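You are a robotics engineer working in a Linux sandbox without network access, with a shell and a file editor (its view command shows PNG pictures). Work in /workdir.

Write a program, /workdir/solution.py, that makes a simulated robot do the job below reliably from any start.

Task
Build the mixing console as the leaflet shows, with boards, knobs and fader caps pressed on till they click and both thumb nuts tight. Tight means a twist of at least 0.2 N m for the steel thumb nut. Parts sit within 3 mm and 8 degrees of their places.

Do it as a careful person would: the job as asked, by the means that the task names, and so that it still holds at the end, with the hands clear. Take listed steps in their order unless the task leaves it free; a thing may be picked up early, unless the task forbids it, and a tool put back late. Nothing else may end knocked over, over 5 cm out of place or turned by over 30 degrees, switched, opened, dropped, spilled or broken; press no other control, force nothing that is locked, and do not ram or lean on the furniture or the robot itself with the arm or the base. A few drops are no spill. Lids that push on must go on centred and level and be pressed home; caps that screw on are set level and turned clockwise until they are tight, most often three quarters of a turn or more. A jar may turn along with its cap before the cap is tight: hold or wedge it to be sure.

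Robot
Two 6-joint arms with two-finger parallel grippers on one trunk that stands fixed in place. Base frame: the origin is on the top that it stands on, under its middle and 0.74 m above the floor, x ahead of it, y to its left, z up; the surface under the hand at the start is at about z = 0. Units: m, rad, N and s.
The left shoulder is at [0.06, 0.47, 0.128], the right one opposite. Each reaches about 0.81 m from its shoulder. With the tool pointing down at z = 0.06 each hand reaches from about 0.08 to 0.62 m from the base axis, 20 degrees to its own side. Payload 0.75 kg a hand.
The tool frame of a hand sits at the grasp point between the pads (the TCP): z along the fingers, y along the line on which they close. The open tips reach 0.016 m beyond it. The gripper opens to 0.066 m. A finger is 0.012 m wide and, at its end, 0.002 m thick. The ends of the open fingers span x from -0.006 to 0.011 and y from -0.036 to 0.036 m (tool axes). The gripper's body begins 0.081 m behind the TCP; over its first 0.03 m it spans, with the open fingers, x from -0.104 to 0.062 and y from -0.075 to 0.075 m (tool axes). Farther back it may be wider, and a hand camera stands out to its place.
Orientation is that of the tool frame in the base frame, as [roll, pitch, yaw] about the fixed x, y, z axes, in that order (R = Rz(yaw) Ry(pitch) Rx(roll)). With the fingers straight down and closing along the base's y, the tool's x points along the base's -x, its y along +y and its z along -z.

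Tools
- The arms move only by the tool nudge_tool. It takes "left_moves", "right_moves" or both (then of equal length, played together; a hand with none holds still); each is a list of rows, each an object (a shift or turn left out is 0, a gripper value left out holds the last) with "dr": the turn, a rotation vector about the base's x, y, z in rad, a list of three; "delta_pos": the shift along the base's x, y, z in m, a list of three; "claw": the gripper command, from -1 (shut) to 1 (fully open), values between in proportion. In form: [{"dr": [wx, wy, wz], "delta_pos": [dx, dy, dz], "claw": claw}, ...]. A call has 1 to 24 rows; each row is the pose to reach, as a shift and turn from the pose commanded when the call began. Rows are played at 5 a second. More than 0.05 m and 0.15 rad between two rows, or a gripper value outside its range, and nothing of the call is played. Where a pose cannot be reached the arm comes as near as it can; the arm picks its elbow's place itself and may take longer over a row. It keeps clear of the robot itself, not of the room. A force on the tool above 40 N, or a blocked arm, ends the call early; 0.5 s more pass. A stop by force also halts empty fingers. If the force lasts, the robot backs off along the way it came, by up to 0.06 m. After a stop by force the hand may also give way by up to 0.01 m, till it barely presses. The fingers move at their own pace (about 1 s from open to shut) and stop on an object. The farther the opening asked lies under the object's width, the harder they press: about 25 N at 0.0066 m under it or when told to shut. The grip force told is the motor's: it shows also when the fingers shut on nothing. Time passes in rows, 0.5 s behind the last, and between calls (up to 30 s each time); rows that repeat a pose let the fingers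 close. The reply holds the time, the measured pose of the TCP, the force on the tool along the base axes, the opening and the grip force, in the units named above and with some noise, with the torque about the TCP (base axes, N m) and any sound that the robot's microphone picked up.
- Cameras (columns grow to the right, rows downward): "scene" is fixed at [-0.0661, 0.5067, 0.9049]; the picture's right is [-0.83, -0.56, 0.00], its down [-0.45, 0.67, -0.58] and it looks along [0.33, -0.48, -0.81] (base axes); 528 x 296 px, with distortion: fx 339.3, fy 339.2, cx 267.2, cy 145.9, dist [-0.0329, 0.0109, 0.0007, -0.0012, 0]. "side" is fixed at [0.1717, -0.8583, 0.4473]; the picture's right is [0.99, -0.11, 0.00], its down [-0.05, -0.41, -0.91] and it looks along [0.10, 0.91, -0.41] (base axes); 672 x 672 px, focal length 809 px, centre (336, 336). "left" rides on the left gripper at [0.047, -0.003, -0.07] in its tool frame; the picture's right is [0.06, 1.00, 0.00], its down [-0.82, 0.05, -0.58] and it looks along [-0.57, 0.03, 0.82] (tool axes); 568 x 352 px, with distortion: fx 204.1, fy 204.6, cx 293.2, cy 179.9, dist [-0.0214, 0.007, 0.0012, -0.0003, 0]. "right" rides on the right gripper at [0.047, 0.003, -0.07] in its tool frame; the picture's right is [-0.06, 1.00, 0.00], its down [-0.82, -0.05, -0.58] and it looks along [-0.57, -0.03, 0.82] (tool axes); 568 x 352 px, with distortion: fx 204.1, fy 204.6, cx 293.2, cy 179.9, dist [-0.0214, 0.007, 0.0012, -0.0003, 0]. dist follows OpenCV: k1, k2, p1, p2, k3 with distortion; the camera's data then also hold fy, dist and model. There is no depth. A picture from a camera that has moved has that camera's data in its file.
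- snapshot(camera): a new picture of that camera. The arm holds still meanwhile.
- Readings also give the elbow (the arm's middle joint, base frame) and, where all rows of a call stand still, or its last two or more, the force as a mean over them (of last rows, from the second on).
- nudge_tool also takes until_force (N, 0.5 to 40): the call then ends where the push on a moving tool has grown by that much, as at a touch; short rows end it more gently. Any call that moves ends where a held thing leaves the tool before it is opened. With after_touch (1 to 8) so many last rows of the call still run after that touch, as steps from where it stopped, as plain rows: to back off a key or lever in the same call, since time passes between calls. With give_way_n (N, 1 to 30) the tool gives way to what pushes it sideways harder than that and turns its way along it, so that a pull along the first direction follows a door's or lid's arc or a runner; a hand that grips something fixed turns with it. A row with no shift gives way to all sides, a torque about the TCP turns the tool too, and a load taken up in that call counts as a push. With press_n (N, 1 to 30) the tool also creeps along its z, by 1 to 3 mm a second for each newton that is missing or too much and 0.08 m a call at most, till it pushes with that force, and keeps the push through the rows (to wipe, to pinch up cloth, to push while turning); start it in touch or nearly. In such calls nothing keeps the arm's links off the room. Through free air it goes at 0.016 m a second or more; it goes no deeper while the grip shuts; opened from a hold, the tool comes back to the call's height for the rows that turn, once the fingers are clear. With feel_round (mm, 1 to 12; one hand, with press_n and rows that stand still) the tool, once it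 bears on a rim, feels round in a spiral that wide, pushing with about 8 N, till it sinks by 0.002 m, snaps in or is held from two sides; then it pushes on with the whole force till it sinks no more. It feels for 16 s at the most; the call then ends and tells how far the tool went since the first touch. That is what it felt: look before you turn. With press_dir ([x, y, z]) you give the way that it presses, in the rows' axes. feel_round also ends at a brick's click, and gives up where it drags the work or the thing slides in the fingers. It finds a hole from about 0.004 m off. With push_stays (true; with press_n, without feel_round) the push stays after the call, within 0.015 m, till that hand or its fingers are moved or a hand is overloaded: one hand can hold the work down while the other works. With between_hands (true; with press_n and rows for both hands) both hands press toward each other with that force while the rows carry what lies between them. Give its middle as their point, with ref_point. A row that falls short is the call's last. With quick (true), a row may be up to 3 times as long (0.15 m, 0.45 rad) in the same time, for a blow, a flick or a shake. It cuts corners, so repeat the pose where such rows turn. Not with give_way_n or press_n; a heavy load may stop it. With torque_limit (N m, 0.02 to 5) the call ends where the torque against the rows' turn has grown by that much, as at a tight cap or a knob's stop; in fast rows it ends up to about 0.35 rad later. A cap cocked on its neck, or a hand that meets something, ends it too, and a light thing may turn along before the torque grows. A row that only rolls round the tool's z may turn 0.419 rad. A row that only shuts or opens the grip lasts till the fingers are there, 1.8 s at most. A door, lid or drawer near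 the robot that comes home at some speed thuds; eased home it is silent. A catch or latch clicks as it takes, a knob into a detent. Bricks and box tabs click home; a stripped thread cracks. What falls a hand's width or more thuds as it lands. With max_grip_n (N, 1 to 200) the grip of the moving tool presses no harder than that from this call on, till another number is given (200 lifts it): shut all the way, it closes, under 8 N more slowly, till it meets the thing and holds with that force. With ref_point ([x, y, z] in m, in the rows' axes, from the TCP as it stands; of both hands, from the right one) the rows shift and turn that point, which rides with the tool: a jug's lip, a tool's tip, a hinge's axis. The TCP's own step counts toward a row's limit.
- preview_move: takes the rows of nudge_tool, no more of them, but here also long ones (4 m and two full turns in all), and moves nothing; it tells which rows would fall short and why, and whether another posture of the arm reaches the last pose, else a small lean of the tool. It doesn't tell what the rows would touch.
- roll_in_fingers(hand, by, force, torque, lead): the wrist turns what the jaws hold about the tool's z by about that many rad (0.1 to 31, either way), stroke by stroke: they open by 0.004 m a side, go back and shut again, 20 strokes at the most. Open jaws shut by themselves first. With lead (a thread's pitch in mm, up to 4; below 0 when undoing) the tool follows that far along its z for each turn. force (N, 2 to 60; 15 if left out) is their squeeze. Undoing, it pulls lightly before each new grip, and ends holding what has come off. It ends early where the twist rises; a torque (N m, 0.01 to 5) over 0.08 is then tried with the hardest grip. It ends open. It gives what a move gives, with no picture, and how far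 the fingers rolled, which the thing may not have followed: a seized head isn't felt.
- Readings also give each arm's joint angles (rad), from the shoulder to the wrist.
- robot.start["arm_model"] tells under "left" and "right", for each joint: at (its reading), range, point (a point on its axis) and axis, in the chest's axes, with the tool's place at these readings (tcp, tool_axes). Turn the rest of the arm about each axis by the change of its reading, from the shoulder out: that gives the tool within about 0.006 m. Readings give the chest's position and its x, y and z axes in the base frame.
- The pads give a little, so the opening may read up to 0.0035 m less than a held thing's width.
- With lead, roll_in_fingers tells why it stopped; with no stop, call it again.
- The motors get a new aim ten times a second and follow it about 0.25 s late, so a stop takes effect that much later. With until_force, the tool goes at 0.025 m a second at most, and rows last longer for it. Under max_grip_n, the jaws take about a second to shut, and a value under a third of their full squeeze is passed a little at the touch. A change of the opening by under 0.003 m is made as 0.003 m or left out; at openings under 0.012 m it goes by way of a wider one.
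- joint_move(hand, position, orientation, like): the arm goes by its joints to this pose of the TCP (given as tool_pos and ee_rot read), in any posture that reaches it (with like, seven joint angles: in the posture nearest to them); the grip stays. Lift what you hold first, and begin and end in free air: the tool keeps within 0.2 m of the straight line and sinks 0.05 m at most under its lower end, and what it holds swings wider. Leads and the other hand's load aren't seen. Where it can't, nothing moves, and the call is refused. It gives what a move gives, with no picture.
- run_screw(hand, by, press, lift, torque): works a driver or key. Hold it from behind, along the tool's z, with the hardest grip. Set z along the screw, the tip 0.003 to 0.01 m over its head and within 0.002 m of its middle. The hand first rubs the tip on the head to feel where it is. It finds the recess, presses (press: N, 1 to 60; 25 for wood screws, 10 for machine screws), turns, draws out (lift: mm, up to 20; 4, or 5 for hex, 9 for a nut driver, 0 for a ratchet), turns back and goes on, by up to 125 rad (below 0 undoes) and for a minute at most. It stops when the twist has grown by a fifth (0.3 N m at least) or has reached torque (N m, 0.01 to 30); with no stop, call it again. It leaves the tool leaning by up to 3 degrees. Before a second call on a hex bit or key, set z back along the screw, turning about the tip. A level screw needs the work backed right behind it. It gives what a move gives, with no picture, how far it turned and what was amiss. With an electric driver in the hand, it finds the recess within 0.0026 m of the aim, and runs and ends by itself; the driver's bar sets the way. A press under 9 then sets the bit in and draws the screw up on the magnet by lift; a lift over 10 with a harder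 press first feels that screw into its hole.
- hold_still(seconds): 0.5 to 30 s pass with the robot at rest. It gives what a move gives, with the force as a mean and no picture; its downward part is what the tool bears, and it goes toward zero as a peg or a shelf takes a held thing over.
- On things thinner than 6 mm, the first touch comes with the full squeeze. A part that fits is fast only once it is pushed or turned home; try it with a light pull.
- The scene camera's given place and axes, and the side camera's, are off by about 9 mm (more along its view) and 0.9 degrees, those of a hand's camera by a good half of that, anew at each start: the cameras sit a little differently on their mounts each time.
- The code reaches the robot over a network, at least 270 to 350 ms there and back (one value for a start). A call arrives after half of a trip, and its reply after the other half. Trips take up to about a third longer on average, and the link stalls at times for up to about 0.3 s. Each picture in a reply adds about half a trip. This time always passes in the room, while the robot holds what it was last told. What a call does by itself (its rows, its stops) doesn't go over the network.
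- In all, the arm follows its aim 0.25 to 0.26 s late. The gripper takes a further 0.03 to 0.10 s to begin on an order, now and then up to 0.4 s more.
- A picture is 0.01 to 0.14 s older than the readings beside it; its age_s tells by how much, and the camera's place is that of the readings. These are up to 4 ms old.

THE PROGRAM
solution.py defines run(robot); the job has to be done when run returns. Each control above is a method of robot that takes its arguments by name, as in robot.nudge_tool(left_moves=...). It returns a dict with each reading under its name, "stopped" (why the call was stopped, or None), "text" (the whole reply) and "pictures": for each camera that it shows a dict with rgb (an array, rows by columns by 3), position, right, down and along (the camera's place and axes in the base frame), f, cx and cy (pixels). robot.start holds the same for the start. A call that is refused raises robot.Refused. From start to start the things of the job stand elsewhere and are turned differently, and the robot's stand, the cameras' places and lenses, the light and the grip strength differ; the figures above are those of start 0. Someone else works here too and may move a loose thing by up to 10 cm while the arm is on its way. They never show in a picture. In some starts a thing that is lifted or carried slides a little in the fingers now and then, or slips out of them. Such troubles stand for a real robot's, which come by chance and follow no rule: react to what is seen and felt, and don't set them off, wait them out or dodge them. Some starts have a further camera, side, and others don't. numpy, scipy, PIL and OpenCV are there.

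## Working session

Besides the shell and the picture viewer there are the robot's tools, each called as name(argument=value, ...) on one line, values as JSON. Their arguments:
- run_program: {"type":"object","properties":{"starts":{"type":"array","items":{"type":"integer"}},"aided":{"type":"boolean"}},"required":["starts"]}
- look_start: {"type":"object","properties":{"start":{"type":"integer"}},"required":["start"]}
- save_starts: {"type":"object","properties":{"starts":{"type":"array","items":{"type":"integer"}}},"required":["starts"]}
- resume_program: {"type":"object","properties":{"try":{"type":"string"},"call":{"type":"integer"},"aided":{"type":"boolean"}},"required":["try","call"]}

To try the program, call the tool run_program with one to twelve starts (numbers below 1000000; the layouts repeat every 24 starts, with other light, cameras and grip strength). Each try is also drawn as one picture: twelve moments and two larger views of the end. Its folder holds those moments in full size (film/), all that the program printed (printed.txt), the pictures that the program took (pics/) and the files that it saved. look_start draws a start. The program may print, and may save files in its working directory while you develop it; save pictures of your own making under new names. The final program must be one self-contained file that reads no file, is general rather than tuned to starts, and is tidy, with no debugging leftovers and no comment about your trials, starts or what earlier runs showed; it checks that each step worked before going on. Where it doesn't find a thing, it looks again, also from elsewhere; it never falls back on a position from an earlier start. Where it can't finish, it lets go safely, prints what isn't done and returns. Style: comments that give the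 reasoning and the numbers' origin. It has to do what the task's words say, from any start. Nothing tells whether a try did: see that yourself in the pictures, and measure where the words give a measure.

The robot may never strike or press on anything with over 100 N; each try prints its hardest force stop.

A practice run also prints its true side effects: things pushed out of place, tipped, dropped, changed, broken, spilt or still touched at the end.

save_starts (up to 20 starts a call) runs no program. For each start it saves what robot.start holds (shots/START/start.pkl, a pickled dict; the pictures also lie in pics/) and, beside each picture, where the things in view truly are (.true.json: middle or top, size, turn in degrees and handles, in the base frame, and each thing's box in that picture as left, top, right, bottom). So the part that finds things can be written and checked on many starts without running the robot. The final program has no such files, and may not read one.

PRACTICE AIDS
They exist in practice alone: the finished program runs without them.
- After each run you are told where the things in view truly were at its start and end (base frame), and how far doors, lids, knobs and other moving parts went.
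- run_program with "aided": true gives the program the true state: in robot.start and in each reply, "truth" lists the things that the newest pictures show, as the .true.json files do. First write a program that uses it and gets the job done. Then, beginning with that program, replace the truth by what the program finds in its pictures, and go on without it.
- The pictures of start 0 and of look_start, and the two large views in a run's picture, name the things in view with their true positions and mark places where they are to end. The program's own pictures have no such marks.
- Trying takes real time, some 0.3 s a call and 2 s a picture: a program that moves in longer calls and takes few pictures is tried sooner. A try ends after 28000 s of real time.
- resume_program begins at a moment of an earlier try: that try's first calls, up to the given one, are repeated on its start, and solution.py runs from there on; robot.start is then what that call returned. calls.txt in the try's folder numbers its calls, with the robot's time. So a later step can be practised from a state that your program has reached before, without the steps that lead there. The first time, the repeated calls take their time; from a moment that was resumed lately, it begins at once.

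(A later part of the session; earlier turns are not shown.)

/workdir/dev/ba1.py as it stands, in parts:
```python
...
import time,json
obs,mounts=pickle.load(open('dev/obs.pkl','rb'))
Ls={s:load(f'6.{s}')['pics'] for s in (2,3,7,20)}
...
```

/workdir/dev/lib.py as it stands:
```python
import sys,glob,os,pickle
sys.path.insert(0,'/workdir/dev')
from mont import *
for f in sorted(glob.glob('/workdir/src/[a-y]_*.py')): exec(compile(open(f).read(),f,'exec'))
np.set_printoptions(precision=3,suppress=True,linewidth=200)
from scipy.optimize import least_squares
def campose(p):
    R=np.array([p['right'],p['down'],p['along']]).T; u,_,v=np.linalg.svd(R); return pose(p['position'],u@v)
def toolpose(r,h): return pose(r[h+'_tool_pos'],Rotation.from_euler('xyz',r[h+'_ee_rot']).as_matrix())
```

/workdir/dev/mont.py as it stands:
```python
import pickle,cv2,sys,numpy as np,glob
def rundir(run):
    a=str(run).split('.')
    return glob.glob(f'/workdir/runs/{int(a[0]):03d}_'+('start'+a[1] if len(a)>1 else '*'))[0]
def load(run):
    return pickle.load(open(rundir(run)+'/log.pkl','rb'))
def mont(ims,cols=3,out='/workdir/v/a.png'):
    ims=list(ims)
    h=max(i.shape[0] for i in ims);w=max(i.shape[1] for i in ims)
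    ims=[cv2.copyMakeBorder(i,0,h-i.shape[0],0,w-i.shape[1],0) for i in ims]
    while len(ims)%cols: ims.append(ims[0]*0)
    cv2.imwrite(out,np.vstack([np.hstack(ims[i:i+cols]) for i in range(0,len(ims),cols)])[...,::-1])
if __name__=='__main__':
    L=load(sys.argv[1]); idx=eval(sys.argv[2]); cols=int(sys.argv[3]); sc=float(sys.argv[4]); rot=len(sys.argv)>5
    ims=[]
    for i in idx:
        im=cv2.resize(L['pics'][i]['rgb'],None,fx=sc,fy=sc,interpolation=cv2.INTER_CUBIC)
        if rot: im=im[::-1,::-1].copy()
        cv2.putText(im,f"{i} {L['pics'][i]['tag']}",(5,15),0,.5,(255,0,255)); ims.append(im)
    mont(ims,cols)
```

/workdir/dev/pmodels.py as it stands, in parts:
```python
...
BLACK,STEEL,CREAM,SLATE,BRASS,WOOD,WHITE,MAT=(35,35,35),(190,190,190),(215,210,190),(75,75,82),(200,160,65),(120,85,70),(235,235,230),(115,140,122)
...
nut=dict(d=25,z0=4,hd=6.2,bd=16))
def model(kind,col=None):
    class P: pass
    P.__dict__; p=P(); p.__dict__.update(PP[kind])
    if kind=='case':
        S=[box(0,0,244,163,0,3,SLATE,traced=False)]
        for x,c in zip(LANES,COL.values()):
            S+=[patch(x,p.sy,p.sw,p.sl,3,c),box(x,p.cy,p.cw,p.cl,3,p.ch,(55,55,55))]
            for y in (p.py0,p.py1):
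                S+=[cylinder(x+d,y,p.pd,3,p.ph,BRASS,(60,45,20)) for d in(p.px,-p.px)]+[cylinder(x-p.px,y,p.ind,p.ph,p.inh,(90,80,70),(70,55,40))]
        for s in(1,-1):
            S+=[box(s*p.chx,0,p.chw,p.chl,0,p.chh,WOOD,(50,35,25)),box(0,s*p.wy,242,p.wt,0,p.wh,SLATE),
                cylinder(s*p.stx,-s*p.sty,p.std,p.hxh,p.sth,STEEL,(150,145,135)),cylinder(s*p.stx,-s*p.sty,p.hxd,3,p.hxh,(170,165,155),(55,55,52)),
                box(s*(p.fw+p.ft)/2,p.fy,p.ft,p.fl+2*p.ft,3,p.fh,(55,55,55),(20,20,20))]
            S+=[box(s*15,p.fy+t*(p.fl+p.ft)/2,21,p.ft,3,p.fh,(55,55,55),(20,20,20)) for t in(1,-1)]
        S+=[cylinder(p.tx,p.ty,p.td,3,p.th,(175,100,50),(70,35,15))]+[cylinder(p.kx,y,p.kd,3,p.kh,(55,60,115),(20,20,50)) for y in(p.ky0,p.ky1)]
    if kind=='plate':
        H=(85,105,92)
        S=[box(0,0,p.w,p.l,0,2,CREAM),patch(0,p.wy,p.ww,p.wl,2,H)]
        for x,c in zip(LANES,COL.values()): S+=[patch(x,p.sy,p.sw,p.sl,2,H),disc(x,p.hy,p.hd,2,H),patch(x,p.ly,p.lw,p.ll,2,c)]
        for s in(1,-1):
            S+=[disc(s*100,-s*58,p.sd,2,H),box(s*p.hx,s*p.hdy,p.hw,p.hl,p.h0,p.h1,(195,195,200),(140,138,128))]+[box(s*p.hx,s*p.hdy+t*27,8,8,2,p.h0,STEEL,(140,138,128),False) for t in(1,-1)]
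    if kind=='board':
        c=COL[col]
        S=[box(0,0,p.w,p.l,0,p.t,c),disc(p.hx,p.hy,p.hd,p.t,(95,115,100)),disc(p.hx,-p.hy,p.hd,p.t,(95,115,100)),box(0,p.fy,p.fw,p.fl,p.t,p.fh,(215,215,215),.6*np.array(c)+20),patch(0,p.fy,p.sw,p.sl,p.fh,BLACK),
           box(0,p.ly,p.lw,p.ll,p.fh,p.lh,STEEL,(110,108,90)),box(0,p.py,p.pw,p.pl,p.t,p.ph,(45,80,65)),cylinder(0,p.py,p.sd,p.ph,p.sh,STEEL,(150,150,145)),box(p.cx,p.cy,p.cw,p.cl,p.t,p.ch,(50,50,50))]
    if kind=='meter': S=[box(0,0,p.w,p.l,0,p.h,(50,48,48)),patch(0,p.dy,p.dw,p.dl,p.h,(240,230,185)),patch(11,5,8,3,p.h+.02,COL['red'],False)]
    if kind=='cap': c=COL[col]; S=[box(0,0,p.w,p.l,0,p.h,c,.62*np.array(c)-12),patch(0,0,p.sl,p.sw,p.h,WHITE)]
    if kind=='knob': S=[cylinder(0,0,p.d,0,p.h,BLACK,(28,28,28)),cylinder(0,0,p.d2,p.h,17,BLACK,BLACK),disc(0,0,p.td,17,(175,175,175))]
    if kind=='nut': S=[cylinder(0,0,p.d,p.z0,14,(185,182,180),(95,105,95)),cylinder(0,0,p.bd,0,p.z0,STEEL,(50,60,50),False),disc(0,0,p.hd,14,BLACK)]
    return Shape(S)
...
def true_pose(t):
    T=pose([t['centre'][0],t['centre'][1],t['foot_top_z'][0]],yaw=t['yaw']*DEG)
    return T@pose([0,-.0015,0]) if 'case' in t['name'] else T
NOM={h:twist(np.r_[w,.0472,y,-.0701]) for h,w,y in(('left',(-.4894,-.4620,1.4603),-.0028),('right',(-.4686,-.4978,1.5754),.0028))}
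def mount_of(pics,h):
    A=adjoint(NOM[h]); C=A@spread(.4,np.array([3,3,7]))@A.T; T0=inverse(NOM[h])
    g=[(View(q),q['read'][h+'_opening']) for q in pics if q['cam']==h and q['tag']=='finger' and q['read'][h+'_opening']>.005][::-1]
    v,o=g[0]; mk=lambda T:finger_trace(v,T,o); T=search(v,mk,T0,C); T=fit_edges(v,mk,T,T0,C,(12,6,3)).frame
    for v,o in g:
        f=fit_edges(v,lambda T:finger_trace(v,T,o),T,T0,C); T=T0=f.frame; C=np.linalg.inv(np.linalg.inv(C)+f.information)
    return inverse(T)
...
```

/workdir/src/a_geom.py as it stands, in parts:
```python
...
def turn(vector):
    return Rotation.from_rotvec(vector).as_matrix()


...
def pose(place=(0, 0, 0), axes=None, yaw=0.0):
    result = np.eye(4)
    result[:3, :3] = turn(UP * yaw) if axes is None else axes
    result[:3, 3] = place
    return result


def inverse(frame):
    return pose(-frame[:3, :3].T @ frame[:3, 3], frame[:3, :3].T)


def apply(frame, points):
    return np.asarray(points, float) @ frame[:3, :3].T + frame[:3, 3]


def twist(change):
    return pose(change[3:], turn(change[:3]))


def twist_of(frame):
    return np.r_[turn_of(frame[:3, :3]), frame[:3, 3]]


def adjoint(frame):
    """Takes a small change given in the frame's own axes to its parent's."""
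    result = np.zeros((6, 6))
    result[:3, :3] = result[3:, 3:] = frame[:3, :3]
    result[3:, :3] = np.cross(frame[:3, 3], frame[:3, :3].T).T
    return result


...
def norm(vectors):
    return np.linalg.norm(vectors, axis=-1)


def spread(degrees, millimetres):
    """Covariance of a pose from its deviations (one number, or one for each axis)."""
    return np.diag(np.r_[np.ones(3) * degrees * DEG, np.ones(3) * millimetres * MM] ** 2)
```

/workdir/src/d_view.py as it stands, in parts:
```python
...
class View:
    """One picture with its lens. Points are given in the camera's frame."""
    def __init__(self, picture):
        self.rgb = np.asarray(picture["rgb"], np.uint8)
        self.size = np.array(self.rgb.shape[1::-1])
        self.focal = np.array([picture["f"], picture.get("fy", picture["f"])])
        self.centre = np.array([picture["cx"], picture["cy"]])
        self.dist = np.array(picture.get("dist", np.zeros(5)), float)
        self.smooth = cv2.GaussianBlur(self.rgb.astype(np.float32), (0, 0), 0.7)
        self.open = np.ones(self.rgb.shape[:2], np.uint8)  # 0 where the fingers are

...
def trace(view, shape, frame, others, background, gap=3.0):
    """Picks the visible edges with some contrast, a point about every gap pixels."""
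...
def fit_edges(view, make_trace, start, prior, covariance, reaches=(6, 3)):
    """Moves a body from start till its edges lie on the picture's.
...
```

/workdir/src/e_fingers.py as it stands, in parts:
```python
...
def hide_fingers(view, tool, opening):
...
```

```bash
cd /workdir && cat > src/f_arm.py <<'EOF'


# ---------------------------------------------------------------------------
# The arm's geometry, from its arm_model with all joints at zero: it then
# points straight up. Joints: waist, shoulder, elbow, forearm, wrist, roll.
# ---------------------------------------------------------------------------

UPPER_ARM = np.array([0.0595, 0.0, 0.3])
FOREARM, WRIST_TO_TOOL = 0.3, 0.2
JOINT_AXES = np.eye(3)[[2, 1, 1, 2, 1, 2]]
JOINT_LINKS = np.array([[0, 0, 0], UPPER_ARM, [0, 0, 0], UP * FOREARM, [0, 0, 0], UP * WRIST_TO_TOOL])
JOINT_LOW = np.array([-3.054, -1.815, 0.035, -3.054, -1.833, -3.054])
JOINT_HIGH = np.array([3.054, 1.222, 3.107, 3.054, 2.199, 3.054])


def forward(shoulder, angles):
    """The tool's pose, and how each joint moves it (a column each, in the tool's axes)."""
    frame, screws = pose(shoulder), []
    for axis, link, turned in zip(JOINT_AXES, JOINT_LINKS, turn(JOINT_AXES * np.c_[angles])):
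        way = frame[:3, :3] @ axis
        screws.append(np.r_[way, np.cross(frame[:3, 3], way)])
        frame = frame @ pose(turned @ link, turned)
    return frame, adjoint(inverse(frame)) @ np.array(screws).T


def backward(shoulder, tool):
    """Joint angles for a tool pose (elbow up, wrist bent down), or None if it is too far."""
    wrist = apply(tool, -UP * WRIST_TO_TOOL) - shoulder
    span, upper = norm(wrist), norm(UPPER_ARM)
    if not 0.12 < span < upper + FOREARM:
        return None
    slope = np.arctan2(norm(wrist[:2]), wrist[2])
    first = slope - np.arccos((span ** 2 + upper ** 2 - FOREARM ** 2) / (2 * span * upper))
    second = slope + np.arccos((span ** 2 + FOREARM ** 2 - upper ** 2) / (2 * span * FOREARM))
    waist, lift = np.arctan2(wrist[1], wrist[0]), first - np.arctan2(UPPER_ARM[0], UPPER_ARM[2])
    rest = (turn(UP * waist) @ turn([0, second, 0])).T @ tool[:3, :3]
    return np.array([waist, lift, second - lift, np.arctan2(rest[1, 2], rest[0, 2]),
                     np.arccos(np.clip(rest[2, 2], -1, 1)), np.arctan2(rest[2, 1], -rest[2, 0])])
EOF
sed -i 's/self.centre = np.array(\[picture\["cx"\], picture\["cy"\]\])/self.centre = np.array([picture["cx"], picture["cy"]]) - 0.5  # counted from a pixel'"'"'s middle/' src/d_view.py
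sed -i '1s/^/import os\nos.environ["OMP_NUM_THREADS"]=os.environ["OPENBLAS_NUM_THREADS"]="1"\n/' dev/lib.py
cat >> dev/lib.py <<'EOF'
SH={'left':np.array([.06,.47,.128]),'right':np.array([.06,-.47,.128])}
U=np.r_[[1/DEG]*3,[1e3]*3]
EOF
python3 dev/ba1.py 2 case plate board meter | grep share
cat > dev/err1.py <<'EOF'
from pmodels import *
obs,mounts=pickle.load(open('dev/obs.pkl','rb'))
def grav(h,q):
    # gravity torques: rough ViperX masses
    T=pose(SH[h]); P=[];A=[];F=[]
    for ax,l,a in zip(JOINT_AXES,JOINT_LINKS,q):
        P.append(T[:3,3]);A.append(T[:3,:3]@ax); R=turn(ax*a); F.append(T@pose((0,0,0),R)); T=T@pose(R@l,R)
    ms=[(1,.80,[.02,0,.2]),(2,.79,[0,0,.105]),(3,.32,[0,0,.25]),(4,.41,[0,0,.047]),(5,.55,[0.012,0,.115])]
    return np.array([sum(A[j]@np.cross(apply(F[i],c)-P[j],-UP*9.81*m) for i,m,c in ms if i>=j) for j in range(6)])
for s in (2,3,7,20):
    P=load(f'6.{s}')['pics']
    O=[o for o in obs if o['s']==s and o['k'] in('case','plate','board')]
    data=[]; keys=sorted({o['t']['name'] for o in O}); X0={}
    for o in O:
        q=P[o['i']]; h=o['h']; v=View(q); M=mounts[s,h]; hide_fingers(v,inverse(M),.066); sh=model(o['k'],o['c'])
        f=fit_edges(v,lambda T:trace(v,sh,T,[],MAT),o['T'],o['T0'],o['C'],(3,))
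        if f.share<.75: continue
        W=campose(q)@inverse(NOM[h]); W[:3,3]=q['read'][h+'_tool_pos']; j=backward(SH[h],W)
        Lc=np.linalg.cholesky(np.linalg.inv(np.linalg.inv(f.information+np.eye(6))+spread(.03,.05))).T
        data.append((h,j,grav(h,j),f.frame,Lc,keys.index(o['t']['name']),o['i'])); X0[data[-1][5]]=true_pose(o['t'])
    pickle.dump((data,X0),open(f'dev/err{s}.pkl','wb'))
EOF
sed -i 's/^def model(kind/import json\nif os.path.exists("\/workdir\/dev\/pp.json"):\n    for k,v in json.load(open("\/workdir\/dev\/pp.json")).items(): PP[k].update(v)\ndef model(kind/' dev/pmodels.py
python3 dev/err1.py
cat > dev/err2.py <<'EOF'
from pmodels import *
obs,mounts=pickle.load(open('dev/obs.pkl','rb'))
for s in (2,3,7,20):
    data,X0=pickle.load(open(f'dev/err{s}.pkl','rb'))
    n=len(X0); ks=sorted(X0)
    def un(x): return {h:x[i*24:i*24+24].reshape(4,6) for i,h in enumerate(HANDS)},x[48:].reshape(-1,3)
    def res(x,raw=False):
        A,B=un(x); r=[]
        for h,j,g,T,Lc,k,i in data:
            a=A[h]; b=B[ks.index(k)]
            W=forward(SH[h],j+(a[0]+a[1]*g+a[2]*np.tanh(g/.02))*DEG)[0]@twist(a[3]/U)@mounts[s,h]
            X=X0[k]@pose([b[0]*MM,b[1]*MM,0],yaw=b[2]*DEG)
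            e=twist_of(inverse(T)@inverse(W)@X)
            if raw: r.append(twist_of(mounts[s,h]@inverse(W)@X@inverse(mounts[s,h]@T))*U)
            else:
                Ad=adjoint(inverse(mounts[s,h]@T)); C=np.linalg.inv(Lc.T@Lc)+Ad@spread(.1,.3)@Ad.T
                r.append(np.linalg.solve(np.linalg.cholesky(C),e))
        if raw: return np.array(r)
        return np.r_[np.concatenate(r),np.concatenate([np.r_[a[0]/3,a[1]/np.array([1,1,1,5,5,20]),a[2]/1,a[3]/np.r_[.3,.3,.3,1,1,1]] for a in A.values()]),B.ravel()/.3]
    o=least_squares(res,np.zeros(48+3*n),loss='soft_l1',max_nfev=8); A,B=un(o.x); R=res(o.x,True)
    for h in HANDS:
        print(s,h); print(A[h]); m=[d[0]==h and np.linalg.slogdet(d[4])[1]>48 for d in data]; print('  res',sum(m),np.median(np.abs(R[m]),0)*1.48)
    if s==20:
        for d,r in zip(data,R):
            if np.linalg.slogdet(d[4])[1]>48: print(d[6],d[0],r.round(2),d[1].round(2),d[2].round(2))
EOF
time python3 dev/err2.py
```

```text
case 167 share 0.873 rms 0.354
case 168 share 0.88 rms 0.28
plate 74 share 0.937 rms 0.244
plate 74 share 0.939 rms 0.205
board 111 share 0.86 rms 0.329
board 111 share 0.863 rms 0.266
meter 28 share 0.958 rms 0.238
meter 28 share 0.955 rms 0.22
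2 left
[[ 0.624 -0.088 -0.02   0.398  0.198 -0.409]
 [ 0.     0.091  0.008 -0.006 -0.007 -0.   ]
 [ 0.    -0.088 -0.02  -0.017 -0.124 -0.   ]
 [-0.246  0.048 -0.407  0.005  0.032 -0.05 ]]
  res 24 [1.674 1.661 3.687 1.294 2.412 0.626]
2 right
[[-0.059 -0.118 -0.037  0.805  0.052  0.435]
 [-0.     0.029  0.053  0.014  0.002 -0.   ]
 [ 0.    -0.118 -0.037 -0.07  -0.    -0.004]
 [-0.273 -0.021  0.432  0.049 -0.011 -0.033]]
  res 12 [0.672 0.751 1.747 1.962 0.899 0.638]
3 left
[[ 0.721 -0.148 -0.035 -0.4    0.542 -0.487]
 [ 0.     0.045  0.181 -0.017 -0.013 -0.   ]
 [ 0.    -0.148 -0.035 -0.132 -0.348 -0.005]
 [ 0.102  0.251 -0.483 -0.002  0.057 -0.095]]
  res 24 [1.202 0.83  0.804 2.439 1.13  2.679]
3 right
[[ 0.429 -0.036 -0.    -0.555 -0.217 -0.709]
 [-0.     0.05   0.036  0.029 -0.001  0.   ]
 [ 0.    -0.036 -0.     0.027  0.132  0.012]
 [ 0.119 -0.17  -0.704  0.122 -0.018 -0.001]]
  res 12 [0.525 0.765 0.875 1.111 0.989 0.502]
7 left
[[-0.416  0.026 -0.013 -0.009 -0.14   0.156]
 [-0.     0.093 -0.098  0.001  0.009  0.   ]
 [ 0.     0.026 -0.013 -0.039  0.131  0.   ]
 [-0.012 -0.075  0.156  0.014 -0.04   0.019]]
  res 24 [1.772 1.886 5.471 3.375 3.343 0.795]
7 right
[[ 0.229 -0.019  0.028  0.25   0.03  -0.064]
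 [-0.    -0.038  0.139 -0.001 -0.005 -0.   ]
 [ 0.    -0.019  0.028 -0.048 -0.045 -0.002]
 [-0.099  0.015 -0.064  0.019  0.012 -0.003]]
  res 13 [4.375 4.478 1.529 3.937 2.8   1.344]
20 left
[[ 0.628 -0.077 -0.034  0.555  0.331 -0.548]
 [-0.     0.082 -0.006 -0.008 -0.014 -0.   ]
 [ 0.    -0.076 -0.034 -0.094 -0.216 -0.005]
 [-0.322  0.218 -0.543  0.02  -0.001 -0.063]]
  res 21 [1.184 1.476 1.681 1.491 2.769 1.249]
20 right
[[-0.621 -0.288 -0.054  0.694  0.429  0.261]
 [-0.     0.006  0.221 -0.023 -0.04  -0.   ]
 [ 0.    -0.288 -0.054 -0.194 -0.348 -0.016]
 [-0.327 -0.028  0.257  0.047 -0.104 -0.081]]
  res 11 [1.842 1.014 0.467 2.63  2.135 0.677]
56 left [-0.48 -1.87 -2.08  3.44 -0.53  0.59] [-1.15  0.42  1.32  0.    1.39 -1.15] [ 0.    8.74  4.34  0.06 -0.02  0.  ]
57 left [-1.34 -0.75 -2.03  2.29 -2.13  0.79] [-1.12  0.42  1.38 -0.01  1.36 -0.34] [ 0.    8.61  4.21  0.03 -0.09  0.  ]
58 left [-0.85  0.69 -2.08  0.35 -2.88  0.67] [-1.08  0.41  1.39 -0.03  1.37  0.5 ] [ 0.    8.53  4.24 -0.01 -0.08  0.  ]
61 left [-0.89  0.82 -1.79  0.85 -1.91  2.14] [-1.12  0.2   1.81 -0.04  1.17  0.47] [ 0.    6.76  3.91 -0.   -0.09  0.  ]
63 left [-0.5   0.78 -1.84  0.27 -2.6   1.26] [-0.92  0.34  1.59 -0.01  1.22  0.65] [ 0.    7.91  4.1  -0.03 -0.06  0.  ]
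64 left [-0.55 -1.82 -2.05  3.44 -1.41 -0.84] [-1.03  0.57  1.23  0.    1.36 -1.03] [ 0.    9.53  4.26  0.05 -0.05 -0.  ]
65 left [-0.76  0.6  -2.1  -0.29 -3.35 -0.27] [-1.02  0.57  1.22 -0.01  1.37  0.56] [ 0.    9.52  4.25 -0.02 -0.07  0.  ]
67 left [-1.15  0.62 -1.94  0.56 -2.5   1.05] [-1.19  0.43  1.47 -0.05  1.3   0.39] [ 0.    8.51  4.09  0.01 -0.1   0.  ]
68 left [ 0.46 -1.98 -1.98  3.21 -2.51 -2.54] [-1.38  0.38  1.56  0.51  1.19 -1.57] [ 0.    8.26  4.16 -0.29 -0.03 -0.  ]
69 left [ 0.52  1.23 -1.14  2.77 -5.74  3.6 ] [-0.96  0.18  1.89 -0.38  0.76  0.85] [0.   6.82 4.09 0.15 0.17 0.  ]
71 left [-0.99 -0.61 -0.5  -0.86 -1.16 -0.27] [-0.54 -0.21  2.37  0.01  0.97 -0.56] [ 0.    3.38  3.64  0.02 -0.04  0.  ]
72 left [ 0.04 -1.01 -0.44 -2.5  -1.19  1.  ] [-0.99 -0.45  2.71  0.68  0.72 -1.48] [ 0.    1.49  3.59 -0.22  0.02 -0.  ]
73 left [-0.8   0.62 -0.53 -1.01  0.16 -0.34] [-0.55 -0.19  2.37 -0.02  0.96  0.25] [ 0.    3.44  3.57 -0.   -0.06  0.  ]
74 left [ 0.15  1.24 -0.59 -0.54  1.2  -0.48] [-0.54 -0.17  2.36 -0.    0.97  1.03] [ 0.    3.6   3.58 -0.04 -0.04  0.  ]
75 left [ 2.28  1.   -0.68 -0.93 -2.34  2.96] [ 0.   -0.23  2.51 -0.66  0.96  1.98] [ 0.    2.95  3.36  0.26 -0.13 -0.  ]
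76 left [-1.51  0.31 -1.14 -1.17  0.19 -2.7 ] [-0.6   0.06  2.13  0.06  1.26  0.15] [ 0.    5.09  3.29 -0.04 -0.31  0.  ]
77 left [-1.06 -0.22 -0.58 -1.7   0.53  0.27] [-0.31 -0.47  2.58  0.01  1.04 -0.31] [ 0.    1.48  3.72  0.01 -0.07 -0.  ]
78 left [ 0.68  1.3  -0.68  1.03  1.87  0.4 ] [-0.26 -0.47  2.59 -0.02  1.02  1.31] [ 0.    1.49  3.74 -0.04 -0.02  0.  ]
80 left [ 0.65  1.2  -0.61 -2.57  1.82 -1.  ] [-0.17 -0.12  2.29 -0.01  0.98  1.41] [ 0.    4.09  3.64 -0.05 -0.02  0.  ]
81 left [-0.89 -1.09 -0.61  0.63 -2.7  -1.53] [-0.68  0.08  2.04  0.01  1.04 -0.69] [ 0.    5.66  3.71  0.03 -0.07 -0.  ]
83 left [-0.88 -1.27 -0.54 -0.13 -0.05 -0.04] [-0.92 -0.11  2.28  0.02  0.99 -0.92] [ 0.    4.1   3.58  0.03 -0.06 -0.  ]
8 right [ 0.09  1.53 -0.32  0.02 -2.79  0.36] [ 1.21  0.72  0.83 -0.    1.59  1.2 ] [ 0.   10.47  4.4  -0.06 -0.02 -0.  ]
9 right [-0.95  0.82 -0.32  1.78 -2.06  0.19] [1.19 0.71 0.91 0.01 1.55 0.41] [ 0.   10.37  4.32 -0.03 -0.09  0.  ]
12 right [-0.04  1.28  0.09  0.69 -1.44  1.09] [ 1.22  0.46  1.45 -0.01  1.29  1.22] [ 0.    8.71  4.1  -0.05 -0.07  0.  ]
13 right [-1.36 -0.26  0.    1.71 -0.56  0.46] [ 1.19  0.42  1.47  0.04  1.3  -0.39] [ 0.    8.49  4.1  -0.01 -0.1  -0.  ]
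15 right [-1.33 -0.69  0.12  1.86  0.16  0.38] [ 1.01  0.55  1.24  0.01  1.36 -0.56] [ 0.    9.43  4.26  0.02 -0.06 -0.  ]
16 right [-0.08  1.45 -0.39 -0.08 -2.37  0.61] [ 1.1   0.9   0.62 -0.01  1.63  1.1 ] [ 0.   11.25  4.38 -0.05 -0.04  0.  ]
17 right [-1.66 -0.62 -0.44  2.84 -0.4   0.64] [ 1.09  0.91  0.6   0.02  1.65 -0.48] [ 0.   11.25  4.34  0.02 -0.07 -0.  ]
19 right [-1.25 -0.22 -0.23  2.77 -1.05 -0.12] [ 1.24  0.7   0.97  0.06  1.51 -0.33] [ 0.   10.31  4.3  -0.03 -0.1  -0.  ]
20 right [ 1.12  1.61  0.34  2.3  -4.38  2.7 ] [ 1.41  0.63  1.13 -0.48  1.35  1.5 ] [0.   9.99 4.38 0.3  0.   0.  ]
21 right [-1.3   0.12  0.52  3.3  -0.85 -0.26] [ 1.07  0.39  1.59  0.29  0.82 -0.66] [ 0.    8.46  4.27 -0.13  0.2  -0.  ]
46 right [-1.24  0.5  -0.07  1.24 -1.75  0.93] [0.89 0.72 1.01 0.04 1.39 0.12] [ 0.   10.41  4.32 -0.04 -0.05 -0.  ]
real	0m51.046s
user	0m50.978s
sys	0m0.032s
```

```bash
cd /workdir && cat > dev/err2.py <<'EOF'
from pmodels import *
obs,mounts=pickle.load(open('dev/obs.pkl','rb'))
SG=np.array(eval(sys.argv[1]),float)
for s in (2,3,7,20):
    data,X0=pickle.load(open(f'dev/err{s}.pkl','rb'))
    n=len(X0); ks=sorted(X0); x=np.zeros(48+3*n)
    P=np.diag(1/np.r_[SG.ravel(),SG.ravel(),np.ones(3*n)*.3]**2)
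    for it in range(8):
        H=P.copy(); g=-P@x; R=[]
        for h,j,gr,T,Lc,k,i in data:
            o=24*HANDS.index(h); a=x[o:o+24].reshape(4,6); ob=48+3*ks.index(k); b=x[ob:ob+3]
            F,J=forward(SH[h],j+(a[0]+a[1]*gr+a[2]*np.tanh(gr/.02))*DEG); F=F@twist(a[3]/U)
            X=X0[k]@pose([b[0]*MM,b[1]*MM,0],yaw=b[2]*DEG); MT=mounts[s,h]@T
            e=twist_of(inverse(F)@X@inverse(MT)); Ad=adjoint(MT); C=Ad@np.linalg.inv(Lc.T@Lc)@Ad.T+spread(.1,.3)
            A=np.zeros((6,len(x))); A[:,o:o+24]=np.c_[J*DEG,J*gr*DEG,J*np.tanh(gr/.02)*DEG,np.diag(1/U)]; A[:,ob:ob+3]=-Ad[:,[3,4,2]]*[MM,MM,DEG]
            Wt=np.linalg.inv(C); m=e@Wt@e; w=1/(1+m/20) if it>1 else 1
            H+=w*A.T@Wt@A; g+=w*A.T@Wt@e; R.append(e*U)
        x+=np.linalg.solve(H,g)
    R=np.array(R)
    for i,h in enumerate(HANDS):
        m=[d[0]==h and np.linalg.slogdet(d[4])[1]>48 for d in data]
        print(s,h,'  res',sum(m),np.median(np.abs(R[m]),0)*1.48); print(x[24*i:24*i+24].round(2).reshape(4,6)[SG.max(1)>.01]); 
    if len(sys.argv)>2 and s==int(sys.argv[2]):
        for d,r in zip(data,R):
            if np.linalg.slogdet(d[4])[1]>48: print(d[6],d[0],r.round(2),d[1].round(2),d[2].round(2))
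EOF
python3 dev/err2.py '[[3]*6,[1,1,1,5,5,20],[1]*6,[.3,.3,.3,1,1,1]]' 20;  python3 dev/err2.py '[[3]*6,[1e-3]*6,[1e-3]*6,[.3,.3,.3,1,1,1]]'
```

```text
2 left   res 24 [0.071 0.144 0.033 0.336 0.496 0.772]
[[-0.43  0.49 -0.55  2.35  0.88 -5.16]
 [ 0.    0.03  0.08 -1.16 -0.55 -1.67]
 [ 0.    0.05 -0.06  0.04  0.09 -0.21]
 [ 0.1  -0.12 -0.05  0.58 -0.37 -0.42]]
2 right   res 12 [0.421 0.093 0.046 0.285 0.435 0.567]
[[-0.4  -0.35 -0.28  1.53 -0.13  1.34]
 [ 0.    0.05  0.14  0.73 -0.34  0.85]
 [ 0.   -0.04 -0.03 -0.11  0.06  0.12]
 [-0.19 -0.39  0.01  0.86 -0.52 -1.12]]
3 left   res 24 [0.118 0.129 0.112 0.726 0.651 0.86 ]
[[ 1.04  0.53 -1.33 -1.08  2.49 -1.04]
 [ 0.    0.03  0.25 -0.06 -0.42 -0.18]
 [ 0.    0.06 -0.15 -0.04  0.15 -0.03]
 [ 0.24 -0.17 -0.01  0.8   0.05 -0.67]]
3 right   res 12 [0.402 0.139 0.092 0.357 0.402 0.641]
[[ 0.42 -0.14  0.03 -0.61 -0.88 -2.83]
 [ 0.    0.06  0.1  -0.38 -0.38  2.6 ]
 [ 0.   -0.02  0.   -0.    0.04  0.33]
 [-0.08 -0.38 -0.03  0.86 -0.44 -1.39]]
7 left   res 24 [0.31  0.264 0.047 0.349 0.476 0.619]
[[-0.95 -0.3   0.4   1.02 -2.3   3.74]
 [ 0.    0.09  0.08  0.01 -0.49  1.89]
 [ 0.   -0.03  0.04 -0.06 -0.05  0.24]
 [ 0.17 -0.32  0.04  1.12 -0.36 -2.27]]
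7 right   res 13 [0.236 0.217 0.074 0.442 0.544 0.607]
[[-1.54 -1.24 -0.05  4.67 -0.59 -3.32]
 [ 0.    0.09  0.34  1.47 -0.54  2.64]
 [ 0.   -0.14 -0.01 -0.19  0.06  0.34]
 [-0.27 -0.37 -0.03  1.3  -0.92 -0.76]]
20 left   res 21 [0.077 0.132 0.032 0.34  0.297 0.892]
[[-0.18  0.49 -0.69  2.18  1.03 -4.14]
 [ 0.    0.04  0.09  0.03 -0.74 -1.15]
 [ 0.    0.05 -0.08 -0.02  0.11 -0.14]
 [ 0.1  -0.1  -0.04  0.62 -0.18 -0.5 ]]
20 right   res 11 [0.196 0.286 0.077 0.72  0.412 0.265]
[[-1.38 -0.02 -1.    2.08  1.71 -0.41]
 [ 0.    0.01  0.27 -0.06 -0.61  0.11]
 [ 0.   -0.   -0.11 -0.05  0.06  0.02]
 [-0.31 -0.25 -0.    0.67 -0.89 -0.65]]
56 left [ 0.11 -0.15 -0.01  0.26 -0.06  0.26] [-1.15  0.42  1.32  0.    1.39 -1.15] [ 0.    8.74  4.34  0.06 -0.02  0.  ]
57 left [-0.03 -0.19 -0.    0.18  0.03  0.41] [-1.12  0.42  1.38 -0.01  1.36 -0.34] [ 0.    8.61  4.21  0.03 -0.09  0.  ]
58 left [-0.02 -0.08 -0.    0.21  0.07  0.19] [-1.08  0.41  1.39 -0.03  1.37  0.5 ] [ 0.    8.53  4.24 -0.01 -0.08  0.  ]
61 left [-0.1   0.04 -0.02  0.48  0.19  1.51] [-1.12  0.2   1.81 -0.04  1.17  0.47] [ 0.    6.76  3.91 -0.   -0.09  0.  ]
63 left [ 0.07 -0.1   0.    0.29  0.2   0.8 ] [-0.92  0.34  1.59 -0.01  1.22  0.65] [ 0.    7.91  4.1  -0.03 -0.06  0.  ]
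64 left [ 0.14 -0.19 -0.05 -0.03 -0.65 -0.99] [-1.03  0.57  1.23  0.    1.36 -1.03] [ 0.    9.53  4.26  0.05 -0.05 -0.  ]
65 left [ 0.01 -0.18 -0.04 -0.18  0.14 -0.49] [-1.02  0.57  1.22 -0.01  1.37  0.56] [ 0.    9.52  4.25 -0.02 -0.07  0.  ]
67 left [-0.16 -0.05  0.02  0.16  0.22  0.46] [-1.19  0.43  1.47 -0.05  1.3   0.39] [ 0.    8.51  4.09  0.01 -0.1   0.  ]
68 left [ 0.05 -0.18 -0.12  0.53  0.22  0.81] [-1.38  0.38  1.56  0.51  1.19 -1.57] [ 0.    8.26  4.16 -0.29 -0.03 -0.  ]
69 left [-0.05 -0.02  0.07  0.33  0.36  1.2 ] [-0.96  0.18  1.89 -0.38  0.76  0.85] [0.   6.82 4.09 0.15 0.17 0.  ]
71 left [ 0.05  0.05  0.02  0.23 -0.23 -0.49] [-0.54 -0.21  2.37  0.01  0.97 -0.56] [ 0.    3.38  3.64  0.02 -0.04  0.  ]
72 left [-0.02  0.16 -0.04 -0.34  0.65  1.37] [-0.99 -0.45  2.71  0.68  0.72 -1.48] [ 0.    1.49  3.59 -0.22  0.02 -0.  ]
73 left [-0.    0.08  0.02 -0.06 -0.13 -0.6 ] [-0.55 -0.19  2.37 -0.02  0.96  0.25] [ 0.    3.44  3.57 -0.   -0.06  0.  ]
74 left [ 0.01  0.14  0.   -0.07 -0.04 -0.66] [-0.54 -0.17  2.36 -0.    0.97  1.03] [ 0.    3.6   3.58 -0.04 -0.04  0.  ]
75 left [-0.04  0.12  0.09 -1.66 -0.17  0.6 ] [ 0.   -0.23  2.51 -0.66  0.96  1.98] [ 0.    2.95  3.36  0.26 -0.13 -0.  ]
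76 left [ 0.01 -0.15 -0.05 -0.18 -0.22 -1.58] [-0.6   0.06  2.13  0.06  1.26  0.15] [ 0.    5.09  3.29 -0.04 -0.31  0.  ]
77 left [ 0.15 -0.    0.04  0.44 -0.77  0.55] [-0.31 -0.47  2.58  0.01  1.04 -0.31] [ 0.    1.48  3.72  0.01 -0.07 -0.  ]
78 left [-0.02  0.08 -0.01 -0.79 -0.26  0.59] [-0.26 -0.47  2.59 -0.02  1.02  1.31] [ 0.    1.49  3.74 -0.04 -0.02  0.  ]
80 left [-0.07  0.07  0.   -1.46 -0.05 -1.3 ] [-0.17 -0.12  2.29 -0.01  0.98  1.41] [ 0.    4.09  3.64 -0.05 -0.02  0.  ]
81 left [ 0.12 -0.09 -0.   -0.01 -0.15 -1.81] [-0.68  0.08  2.04  0.01  1.04 -0.69] [ 0.    5.66  3.71  0.03 -0.07 -0.  ]
83 left [-0.05 -0.01 -0.   -0.07  0.83 -0.18] [-0.92 -0.11  2.28  0.02  0.99 -0.92] [ 0.    4.1   3.58  0.03 -0.06 -0.  ]
8 right [-0.18  0.31 -0.03  0.01 -0.09 -0.1 ] [ 1.21  0.72  0.83 -0.    1.59  1.2 ] [ 0.   10.47  4.4  -0.06 -0.02 -0.  ]
9 right [-0.05 -0.1  -0.07  0.49  0.24 -0.13] [1.19 0.71 0.91 0.01 1.55 0.41] [ 0.   10.37  4.32 -0.03 -0.09  0.  ]
12 right [-0.27  0.09 -0.    0.21 -0.28  1.27] [ 1.22  0.46  1.45 -0.01  1.29  1.22] [ 0.    8.71  4.1  -0.05 -0.07  0.  ]
13 right [ 0.1  -0.14 -0.06  0.94  0.11  0.92] [ 1.19  0.42  1.47  0.04  1.3  -0.39] [ 0.    8.49  4.1  -0.01 -0.1  -0.  ]
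15 right [ 0.28 -0.23  0.08  0.55  0.56  0.3 ] [ 1.01  0.55  1.24  0.01  1.36 -0.56] [ 0.    9.43  4.26  0.02 -0.06 -0.  ]
16 right [-0.13  0.23 -0.06 -0.09  0.89 -0.16] [ 1.1   0.9   0.62 -0.01  1.63  1.1 ] [ 0.   11.25  4.38 -0.05 -0.04  0.  ]
17 right [-0.03 -0.3  -0.05  0.09  0.29 -0.07] [ 1.09  0.91  0.6   0.02  1.65 -0.48] [ 0.   11.25  4.34  0.02 -0.07 -0.  ]
19 right [ 0.19 -0.19 -0.02  0.91  0.4  -0.18] [ 1.24  0.7   0.97  0.06  1.51 -0.33] [ 0.   10.31  4.3  -0.03 -0.1  -0.  ]
20 right [-0.23  0.27  0.24  0.54  0.16  0.16] [ 1.41  0.63  1.13 -0.48  1.35  1.5 ] [0.   9.99 4.38 0.3  0.   0.  ]
21 right [ 0.01 -0.11  0.04  0.7   0.26  0.18] [ 1.07  0.39  1.59  0.29  0.82 -0.66] [ 0.    8.46  4.27 -0.13  0.2  -0.  ]
46 right [-0.11 -0.06 -0.01 -0.45  0.74  0.67] [0.89 0.72 1.01 0.04 1.39 0.12] [ 0.   10.41  4.32 -0.04 -0.05 -0.  ]
2 left   res 24 [0.165 0.163 0.034 0.392 0.451 0.965]
[[-0.37  0.84 -0.39  2.33  0.9  -5.14]
 [ 0.1  -0.21 -0.05  0.74 -0.31 -0.65]]
2 right   res 12 [0.536 0.236 0.028 0.295 0.459 0.872]
[[-0.42  0.42 -0.23  1.52  0.14  1.31]
 [-0.24 -0.47  0.01  1.31 -0.59 -1.69]]
3 left   res 24 [0.294 0.112 0.127 0.96  0.546 1.056]
[[ 1.09  1.01 -0.73 -1.11  2.53 -1.01]
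 [ 0.23 -0.24 -0.01  1.08  0.18 -1.01]]
3 right   res 12 [0.62  0.146 0.116 0.495 0.719 1.021]
[[ 0.37  0.58  0.04 -0.63 -0.57 -2.87]
 [-0.12 -0.51 -0.03  1.13 -0.45 -1.6 ]]
7 left   res 24 [0.541 0.193 0.068 0.677 0.957 1.54 ]
[[-0.87  0.7   0.55  1.   -2.23  3.74]
 [ 0.15 -0.48  0.04  1.59 -0.31 -3.7 ]]
7 right   res 13 [0.584 0.359 0.055 0.676 1.268 0.906]
[[-1.58 -0.09  0.69  4.66 -0.22 -3.37]
 [-0.41 -0.44 -0.03  1.96 -1.3  -1.88]]
20 left   res 21 [0.205 0.124 0.025 0.463 0.419 1.227]
[[-0.13  0.97 -0.55  2.18  1.01 -4.13]
 [ 0.1  -0.16 -0.04  0.83 -0.18 -0.94]]
20 right   res 11 [0.253 0.274 0.089 0.641 0.83  0.354]
[[-1.42  0.24 -0.4   2.09  2.   -0.46]
 [-0.31 -0.29 -0.    1.02 -0.96 -0.37]]
```

```bash
cd /workdir && python3 - <<'EOF'
import sys; sys.path.insert(0,'dev')
from pmodels import *
obs,mounts=pickle.load(open('dev/obs.pkl','rb'))
for s in (2,3,7,20):
    P=load(f'6.{s}')['pics']
    for h in HANDS: mounts[s,h]=mount_of(P,h)
pickle.dump((obs,mounts),open('dev/obs.pkl','wb'))
EOF
cat > dev/err2.py <<'EOF'
from pmodels import *
obs,mounts=pickle.load(open('dev/obs.pkl','rb'))
SG=np.array(eval(sys.argv[1]),float); K=SG.size
for s in (2,3,7,20):
    data,X0=pickle.load(open(f'dev/err{s}.pkl','rb'))
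    n=len(X0); ks=sorted(X0); x=np.zeros(2*K+3*n)
    P=np.diag(1/np.r_[SG.ravel(),SG.ravel(),np.ones(3*n)*.3]**2)
    for it in range(8):
        H=P.copy(); g=-P@x; R=[]
        for h,j,gr,T,Lc,k,i in data:
            o=K*HANDS.index(h); a=x[o:o+K].reshape(-1,6); ob=2*K+3*ks.index(k); b=x[ob:ob+3]
            F,J=forward(SH[h],j+(a[0]+a[1]*gr+a[2]*np.tanh(gr/.02))*DEG)
            Bs=adjoint(inverse(F)@pose(SH[h])); Wa=pose(SH[h],yaw=j[0]); E1=Wa@pose(axes=turn([0,j[1],0]))@pose(UPPER_ARM); E2=E1@pose(axes=turn([0,j[2],0]))
            El=np.c_[adjoint(inverse(F)@Wa)[:,[0,3,4]],adjoint(inverse(F)@E1)[:,[5]],adjoint(inverse(F)@E2)[:,[5,0]]]
            F=F@twist(a[3]/U+Bs@(a[4]/U)+El@(a[5]*[DEG,MM,MM,MM,MM,DEG]))
            X=X0[k]@pose([b[0]*MM,b[1]*MM,0],yaw=b[2]*DEG); MT=mounts[s,h]@T
            e=twist_of(inverse(F)@X@inverse(MT)); Ad=adjoint(MT); C=Ad@np.linalg.inv(Lc.T@Lc)@Ad.T+spread(.1,.3)
            A=np.zeros((6,len(x))); A[:,o:o+K]=np.c_[J*DEG,J*gr*DEG,J*np.tanh(gr/.02)*DEG,np.diag(1/U),Bs/U,El*[DEG,MM,MM,MM,MM,DEG]]; A[:,ob:ob+3]=-Ad[:,[3,4,2]]*[MM,MM,DEG]
            Wt=np.linalg.inv(C); m=e@Wt@e; w=1/(1+m/20) if it>1 else 1
            H+=w*A.T@Wt@A; g+=w*A.T@Wt@e; R.append(e*U)
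        x+=np.linalg.solve(H,g)
    R=np.array(R)
    for i,h in enumerate(HANDS):
        m=[d[0]==h and np.linalg.slogdet(d[4])[1]>48 for d in data]
        print(s,h,'  res',sum(m),np.median(np.abs(R[m]),0)*1.48); print('   ',*x[K*i:K*i+K].round(2).reshape(-1,6)[SG.max(1)>.01][1:]); 
    if len(sys.argv)>2 and s==int(sys.argv[2]):
        for d,r in zip(data,R):
            if np.linalg.slogdet(d[4])[1]>48: print(d[6],d[0],r.round(2),d[1].round(2),d[2].round(2))
EOF
python3 dev/err2.py '[[3]*6,[1,1,1,1,1,1],[.3]*6,[.3,.3,.3,1,1,1],[.5,.5,.01,3,3,3],[1e-3]*6]'; python3 dev/err2.py '[[3]*6,[1,1,1,1,1,1],[.3]*6,[.3,.3,.3,1,1,1],[.5,.5,.01,3,3,3],[.5,2,2,2,2,.5]]'
```

```text
2 left   res 24 [0.104 0.135 0.024 0.193 0.202 0.432]
    [0.   0.01 0.12 0.46 0.02 0.  ] [ 0.    0.   -0.   -0.04  0.    0.01] [ 0.15 -0.31 -0.05  0.71 -0.02  0.7 ] [ 0.27 -0.3  -0.    3.17 -2.33  2.26]
2 right   res 12 [0.266 0.183 0.039 0.206 0.242 0.582]
    [0.   0.02 0.16 0.81 0.05 0.02] [ 0.    0.   -0.01 -0.08  0.05  0.07] [-0.28 -0.38  0.01  0.64 -0.11  0.21] [ 0.13 -0.25 -0.   -1.01 -1.73  2.43]
3 left   res 24 [0.084 0.139 0.05  0.224 0.167 0.437]
    [0.   0.02 0.06 0.49 0.26 0.03] [ 0.    0.01 -0.   -0.05 -0.01  0.15] [ 0.19 -0.23 -0.01  0.7   0.01  0.18] [ 0.02 -0.47  0.    8.01  2.29  2.28]
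3 right   res 12 [0.17  0.173 0.03  0.245 0.133 0.152]
    [0.   0.01 0.12 0.46 0.17 0.06] [ 0.    0.01 -0.   -0.01  0.04  0.27] [-0.19 -0.35 -0.03  0.71 -0.05  1.2 ] [ 0.22 -0.41  0.   -1.64 -0.66  3.64]
7 left   res 24 [0.123 0.163 0.048 0.217 0.204 0.375]
    [0.   0.01 0.06 0.59 0.13 0.02] [ 0.    0.01 -0.   -0.07  0.01  0.11] [ 0.23 -0.31  0.04  0.65 -0.07  0.67] [ 0.04 -0.63 -0.   -6.39  0.42  2.95]
7 right   res 13 [0.199 0.102 0.041 0.346 0.211 0.212]
    [ 0.    0.01  0.22  0.03 -0.14  0.02] [ 0.    0.01 -0.01 -0.01  0.03  0.11] [-0.2  -0.26 -0.03  0.95 -0.03 -0.25] [ 0.28 -0.29 -0.   -0.83 -6.39  2.23]
20 left   res 21 [0.093 0.18  0.077 0.361 0.125 0.505]
    [ 0.    0.02  0.16  0.83 -0.15  0.  ] [ 0.    0.   -0.   -0.06  0.03  0.01] [ 0.15 -0.22 -0.04  0.7  -0.01  0.69] [ 0.15 -0.38 -0.    1.74 -2.15  2.31]
20 right   res 11 [0.209 0.155 0.038 0.298 0.149 0.364]
    [ 0.    0.02  0.24  0.65 -0.11  0.02] [ 0.    0.   -0.01 -0.04  0.02  0.11] [-0.23 -0.32 -0.    0.76 -0.21  0.84] [ 0.37 -0.06 -0.    4.8  -2.32  2.56]
2 left   res 24 [0.123 0.086 0.02  0.175 0.187 0.472]
    [ 0.   -0.    0.02  0.41  0.12 -0.  ] [ 0.    0.   -0.   -0.02 -0.02 -0.02] [ 0.12 -0.27 -0.05  0.81 -0.05  0.2 ] [ 0.32 -0.3  -0.    3.63 -2.54  0.11] [-0.2  -0.71 -0.5   0.34 -1.04 -0.05]
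2 right   res 12 [0.158 0.079 0.036 0.177 0.19  0.585]
    [ 0.   -0.03  0.2   0.58 -0.35  0.01] [ 0.    0.01 -0.01 -0.05  0.09  0.05] [-0.24 -0.32  0.01  0.79 -0.11 -0.67] [-0.02 -0.14 -0.   -0.6  -0.78 -0.66] [ 0.09 -1.55  0.09  1.41 -1.66  0.09]
3 left   res 24 [0.069 0.113 0.051 0.225 0.16  0.441]
    [0.   0.01 0.   0.37 0.16 0.02] [ 0.    0.01  0.   -0.03  0.01  0.11] [ 0.18 -0.21 -0.01  0.78 -0.01 -0.03] [ 0.06 -0.46  0.    8.32  2.42  0.43] [-0.1   0.79 -0.49  0.58 -1.34 -0.01]
3 right   res 12 [0.143 0.133 0.034 0.201 0.175 0.105]
    [ 0.   -0.01 -0.02  0.23  0.1   0.03] [ 0.    0.01 -0.    0.02  0.06  0.15] [-0.17 -0.28 -0.03  0.83 -0.05  0.2 ] [ 0.02 -0.36  0.   -1.43  0.04 -0.13] [ 0.28  0.01  0.46  0.58 -2.48  0.09]
7 left   res 24 [0.107 0.106 0.036 0.23  0.165 0.33 ]
    [ 0.   -0.    0.04  0.5   0.04  0.02] [ 0.    0.01 -0.   -0.05  0.03  0.08] [ 0.21 -0.28  0.04  0.74 -0.11  0.2 ] [ 0.07 -0.58 -0.   -5.62  0.16  0.75] [-0.06 -0.97 -0.66  0.83 -0.87 -0.05]
7 right   res 13 [0.097 0.088 0.039 0.331 0.215 0.235]
    [ 0.   -0.02  0.07 -0.01  0.03  0.01] [ 0.    0.01 -0.01 -0.01  0.04  0.07] [-0.19 -0.24 -0.03  1.02 -0.11 -0.83] [-0.   -0.19 -0.   -0.53 -4.93  1.29] [ 0.21 -0.91  0.09 -0.36 -1.51  0.1 ]
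20 left   res 21 [0.085 0.129 0.039 0.221 0.162 0.51 ]
    [ 0.   -0.    0.04  0.57 -0.02 -0.02] [ 0.    0.01 -0.   -0.03  0.02 -0.07] [ 0.13 -0.17 -0.04  0.86 -0.06  0.03] [ 0.22 -0.37 -0.    2.42 -2.54 -0.24] [-0.31 -0.92 -1.    0.33 -1.53 -0.1 ]
20 right   res 11 [0.122 0.11  0.04  0.163 0.377 0.456]
    [ 0.   -0.01  0.18  0.5  -0.22  0.02] [ 0.    0.   -0.01 -0.03  0.04  0.07] [-0.24 -0.29 -0.    0.82 -0.22  0.05] [ 0.16  0.09 -0.    5.68 -1.22  0.91] [ 0.09  0.01  1.03  0.01 -2.03  0.1 ]
```

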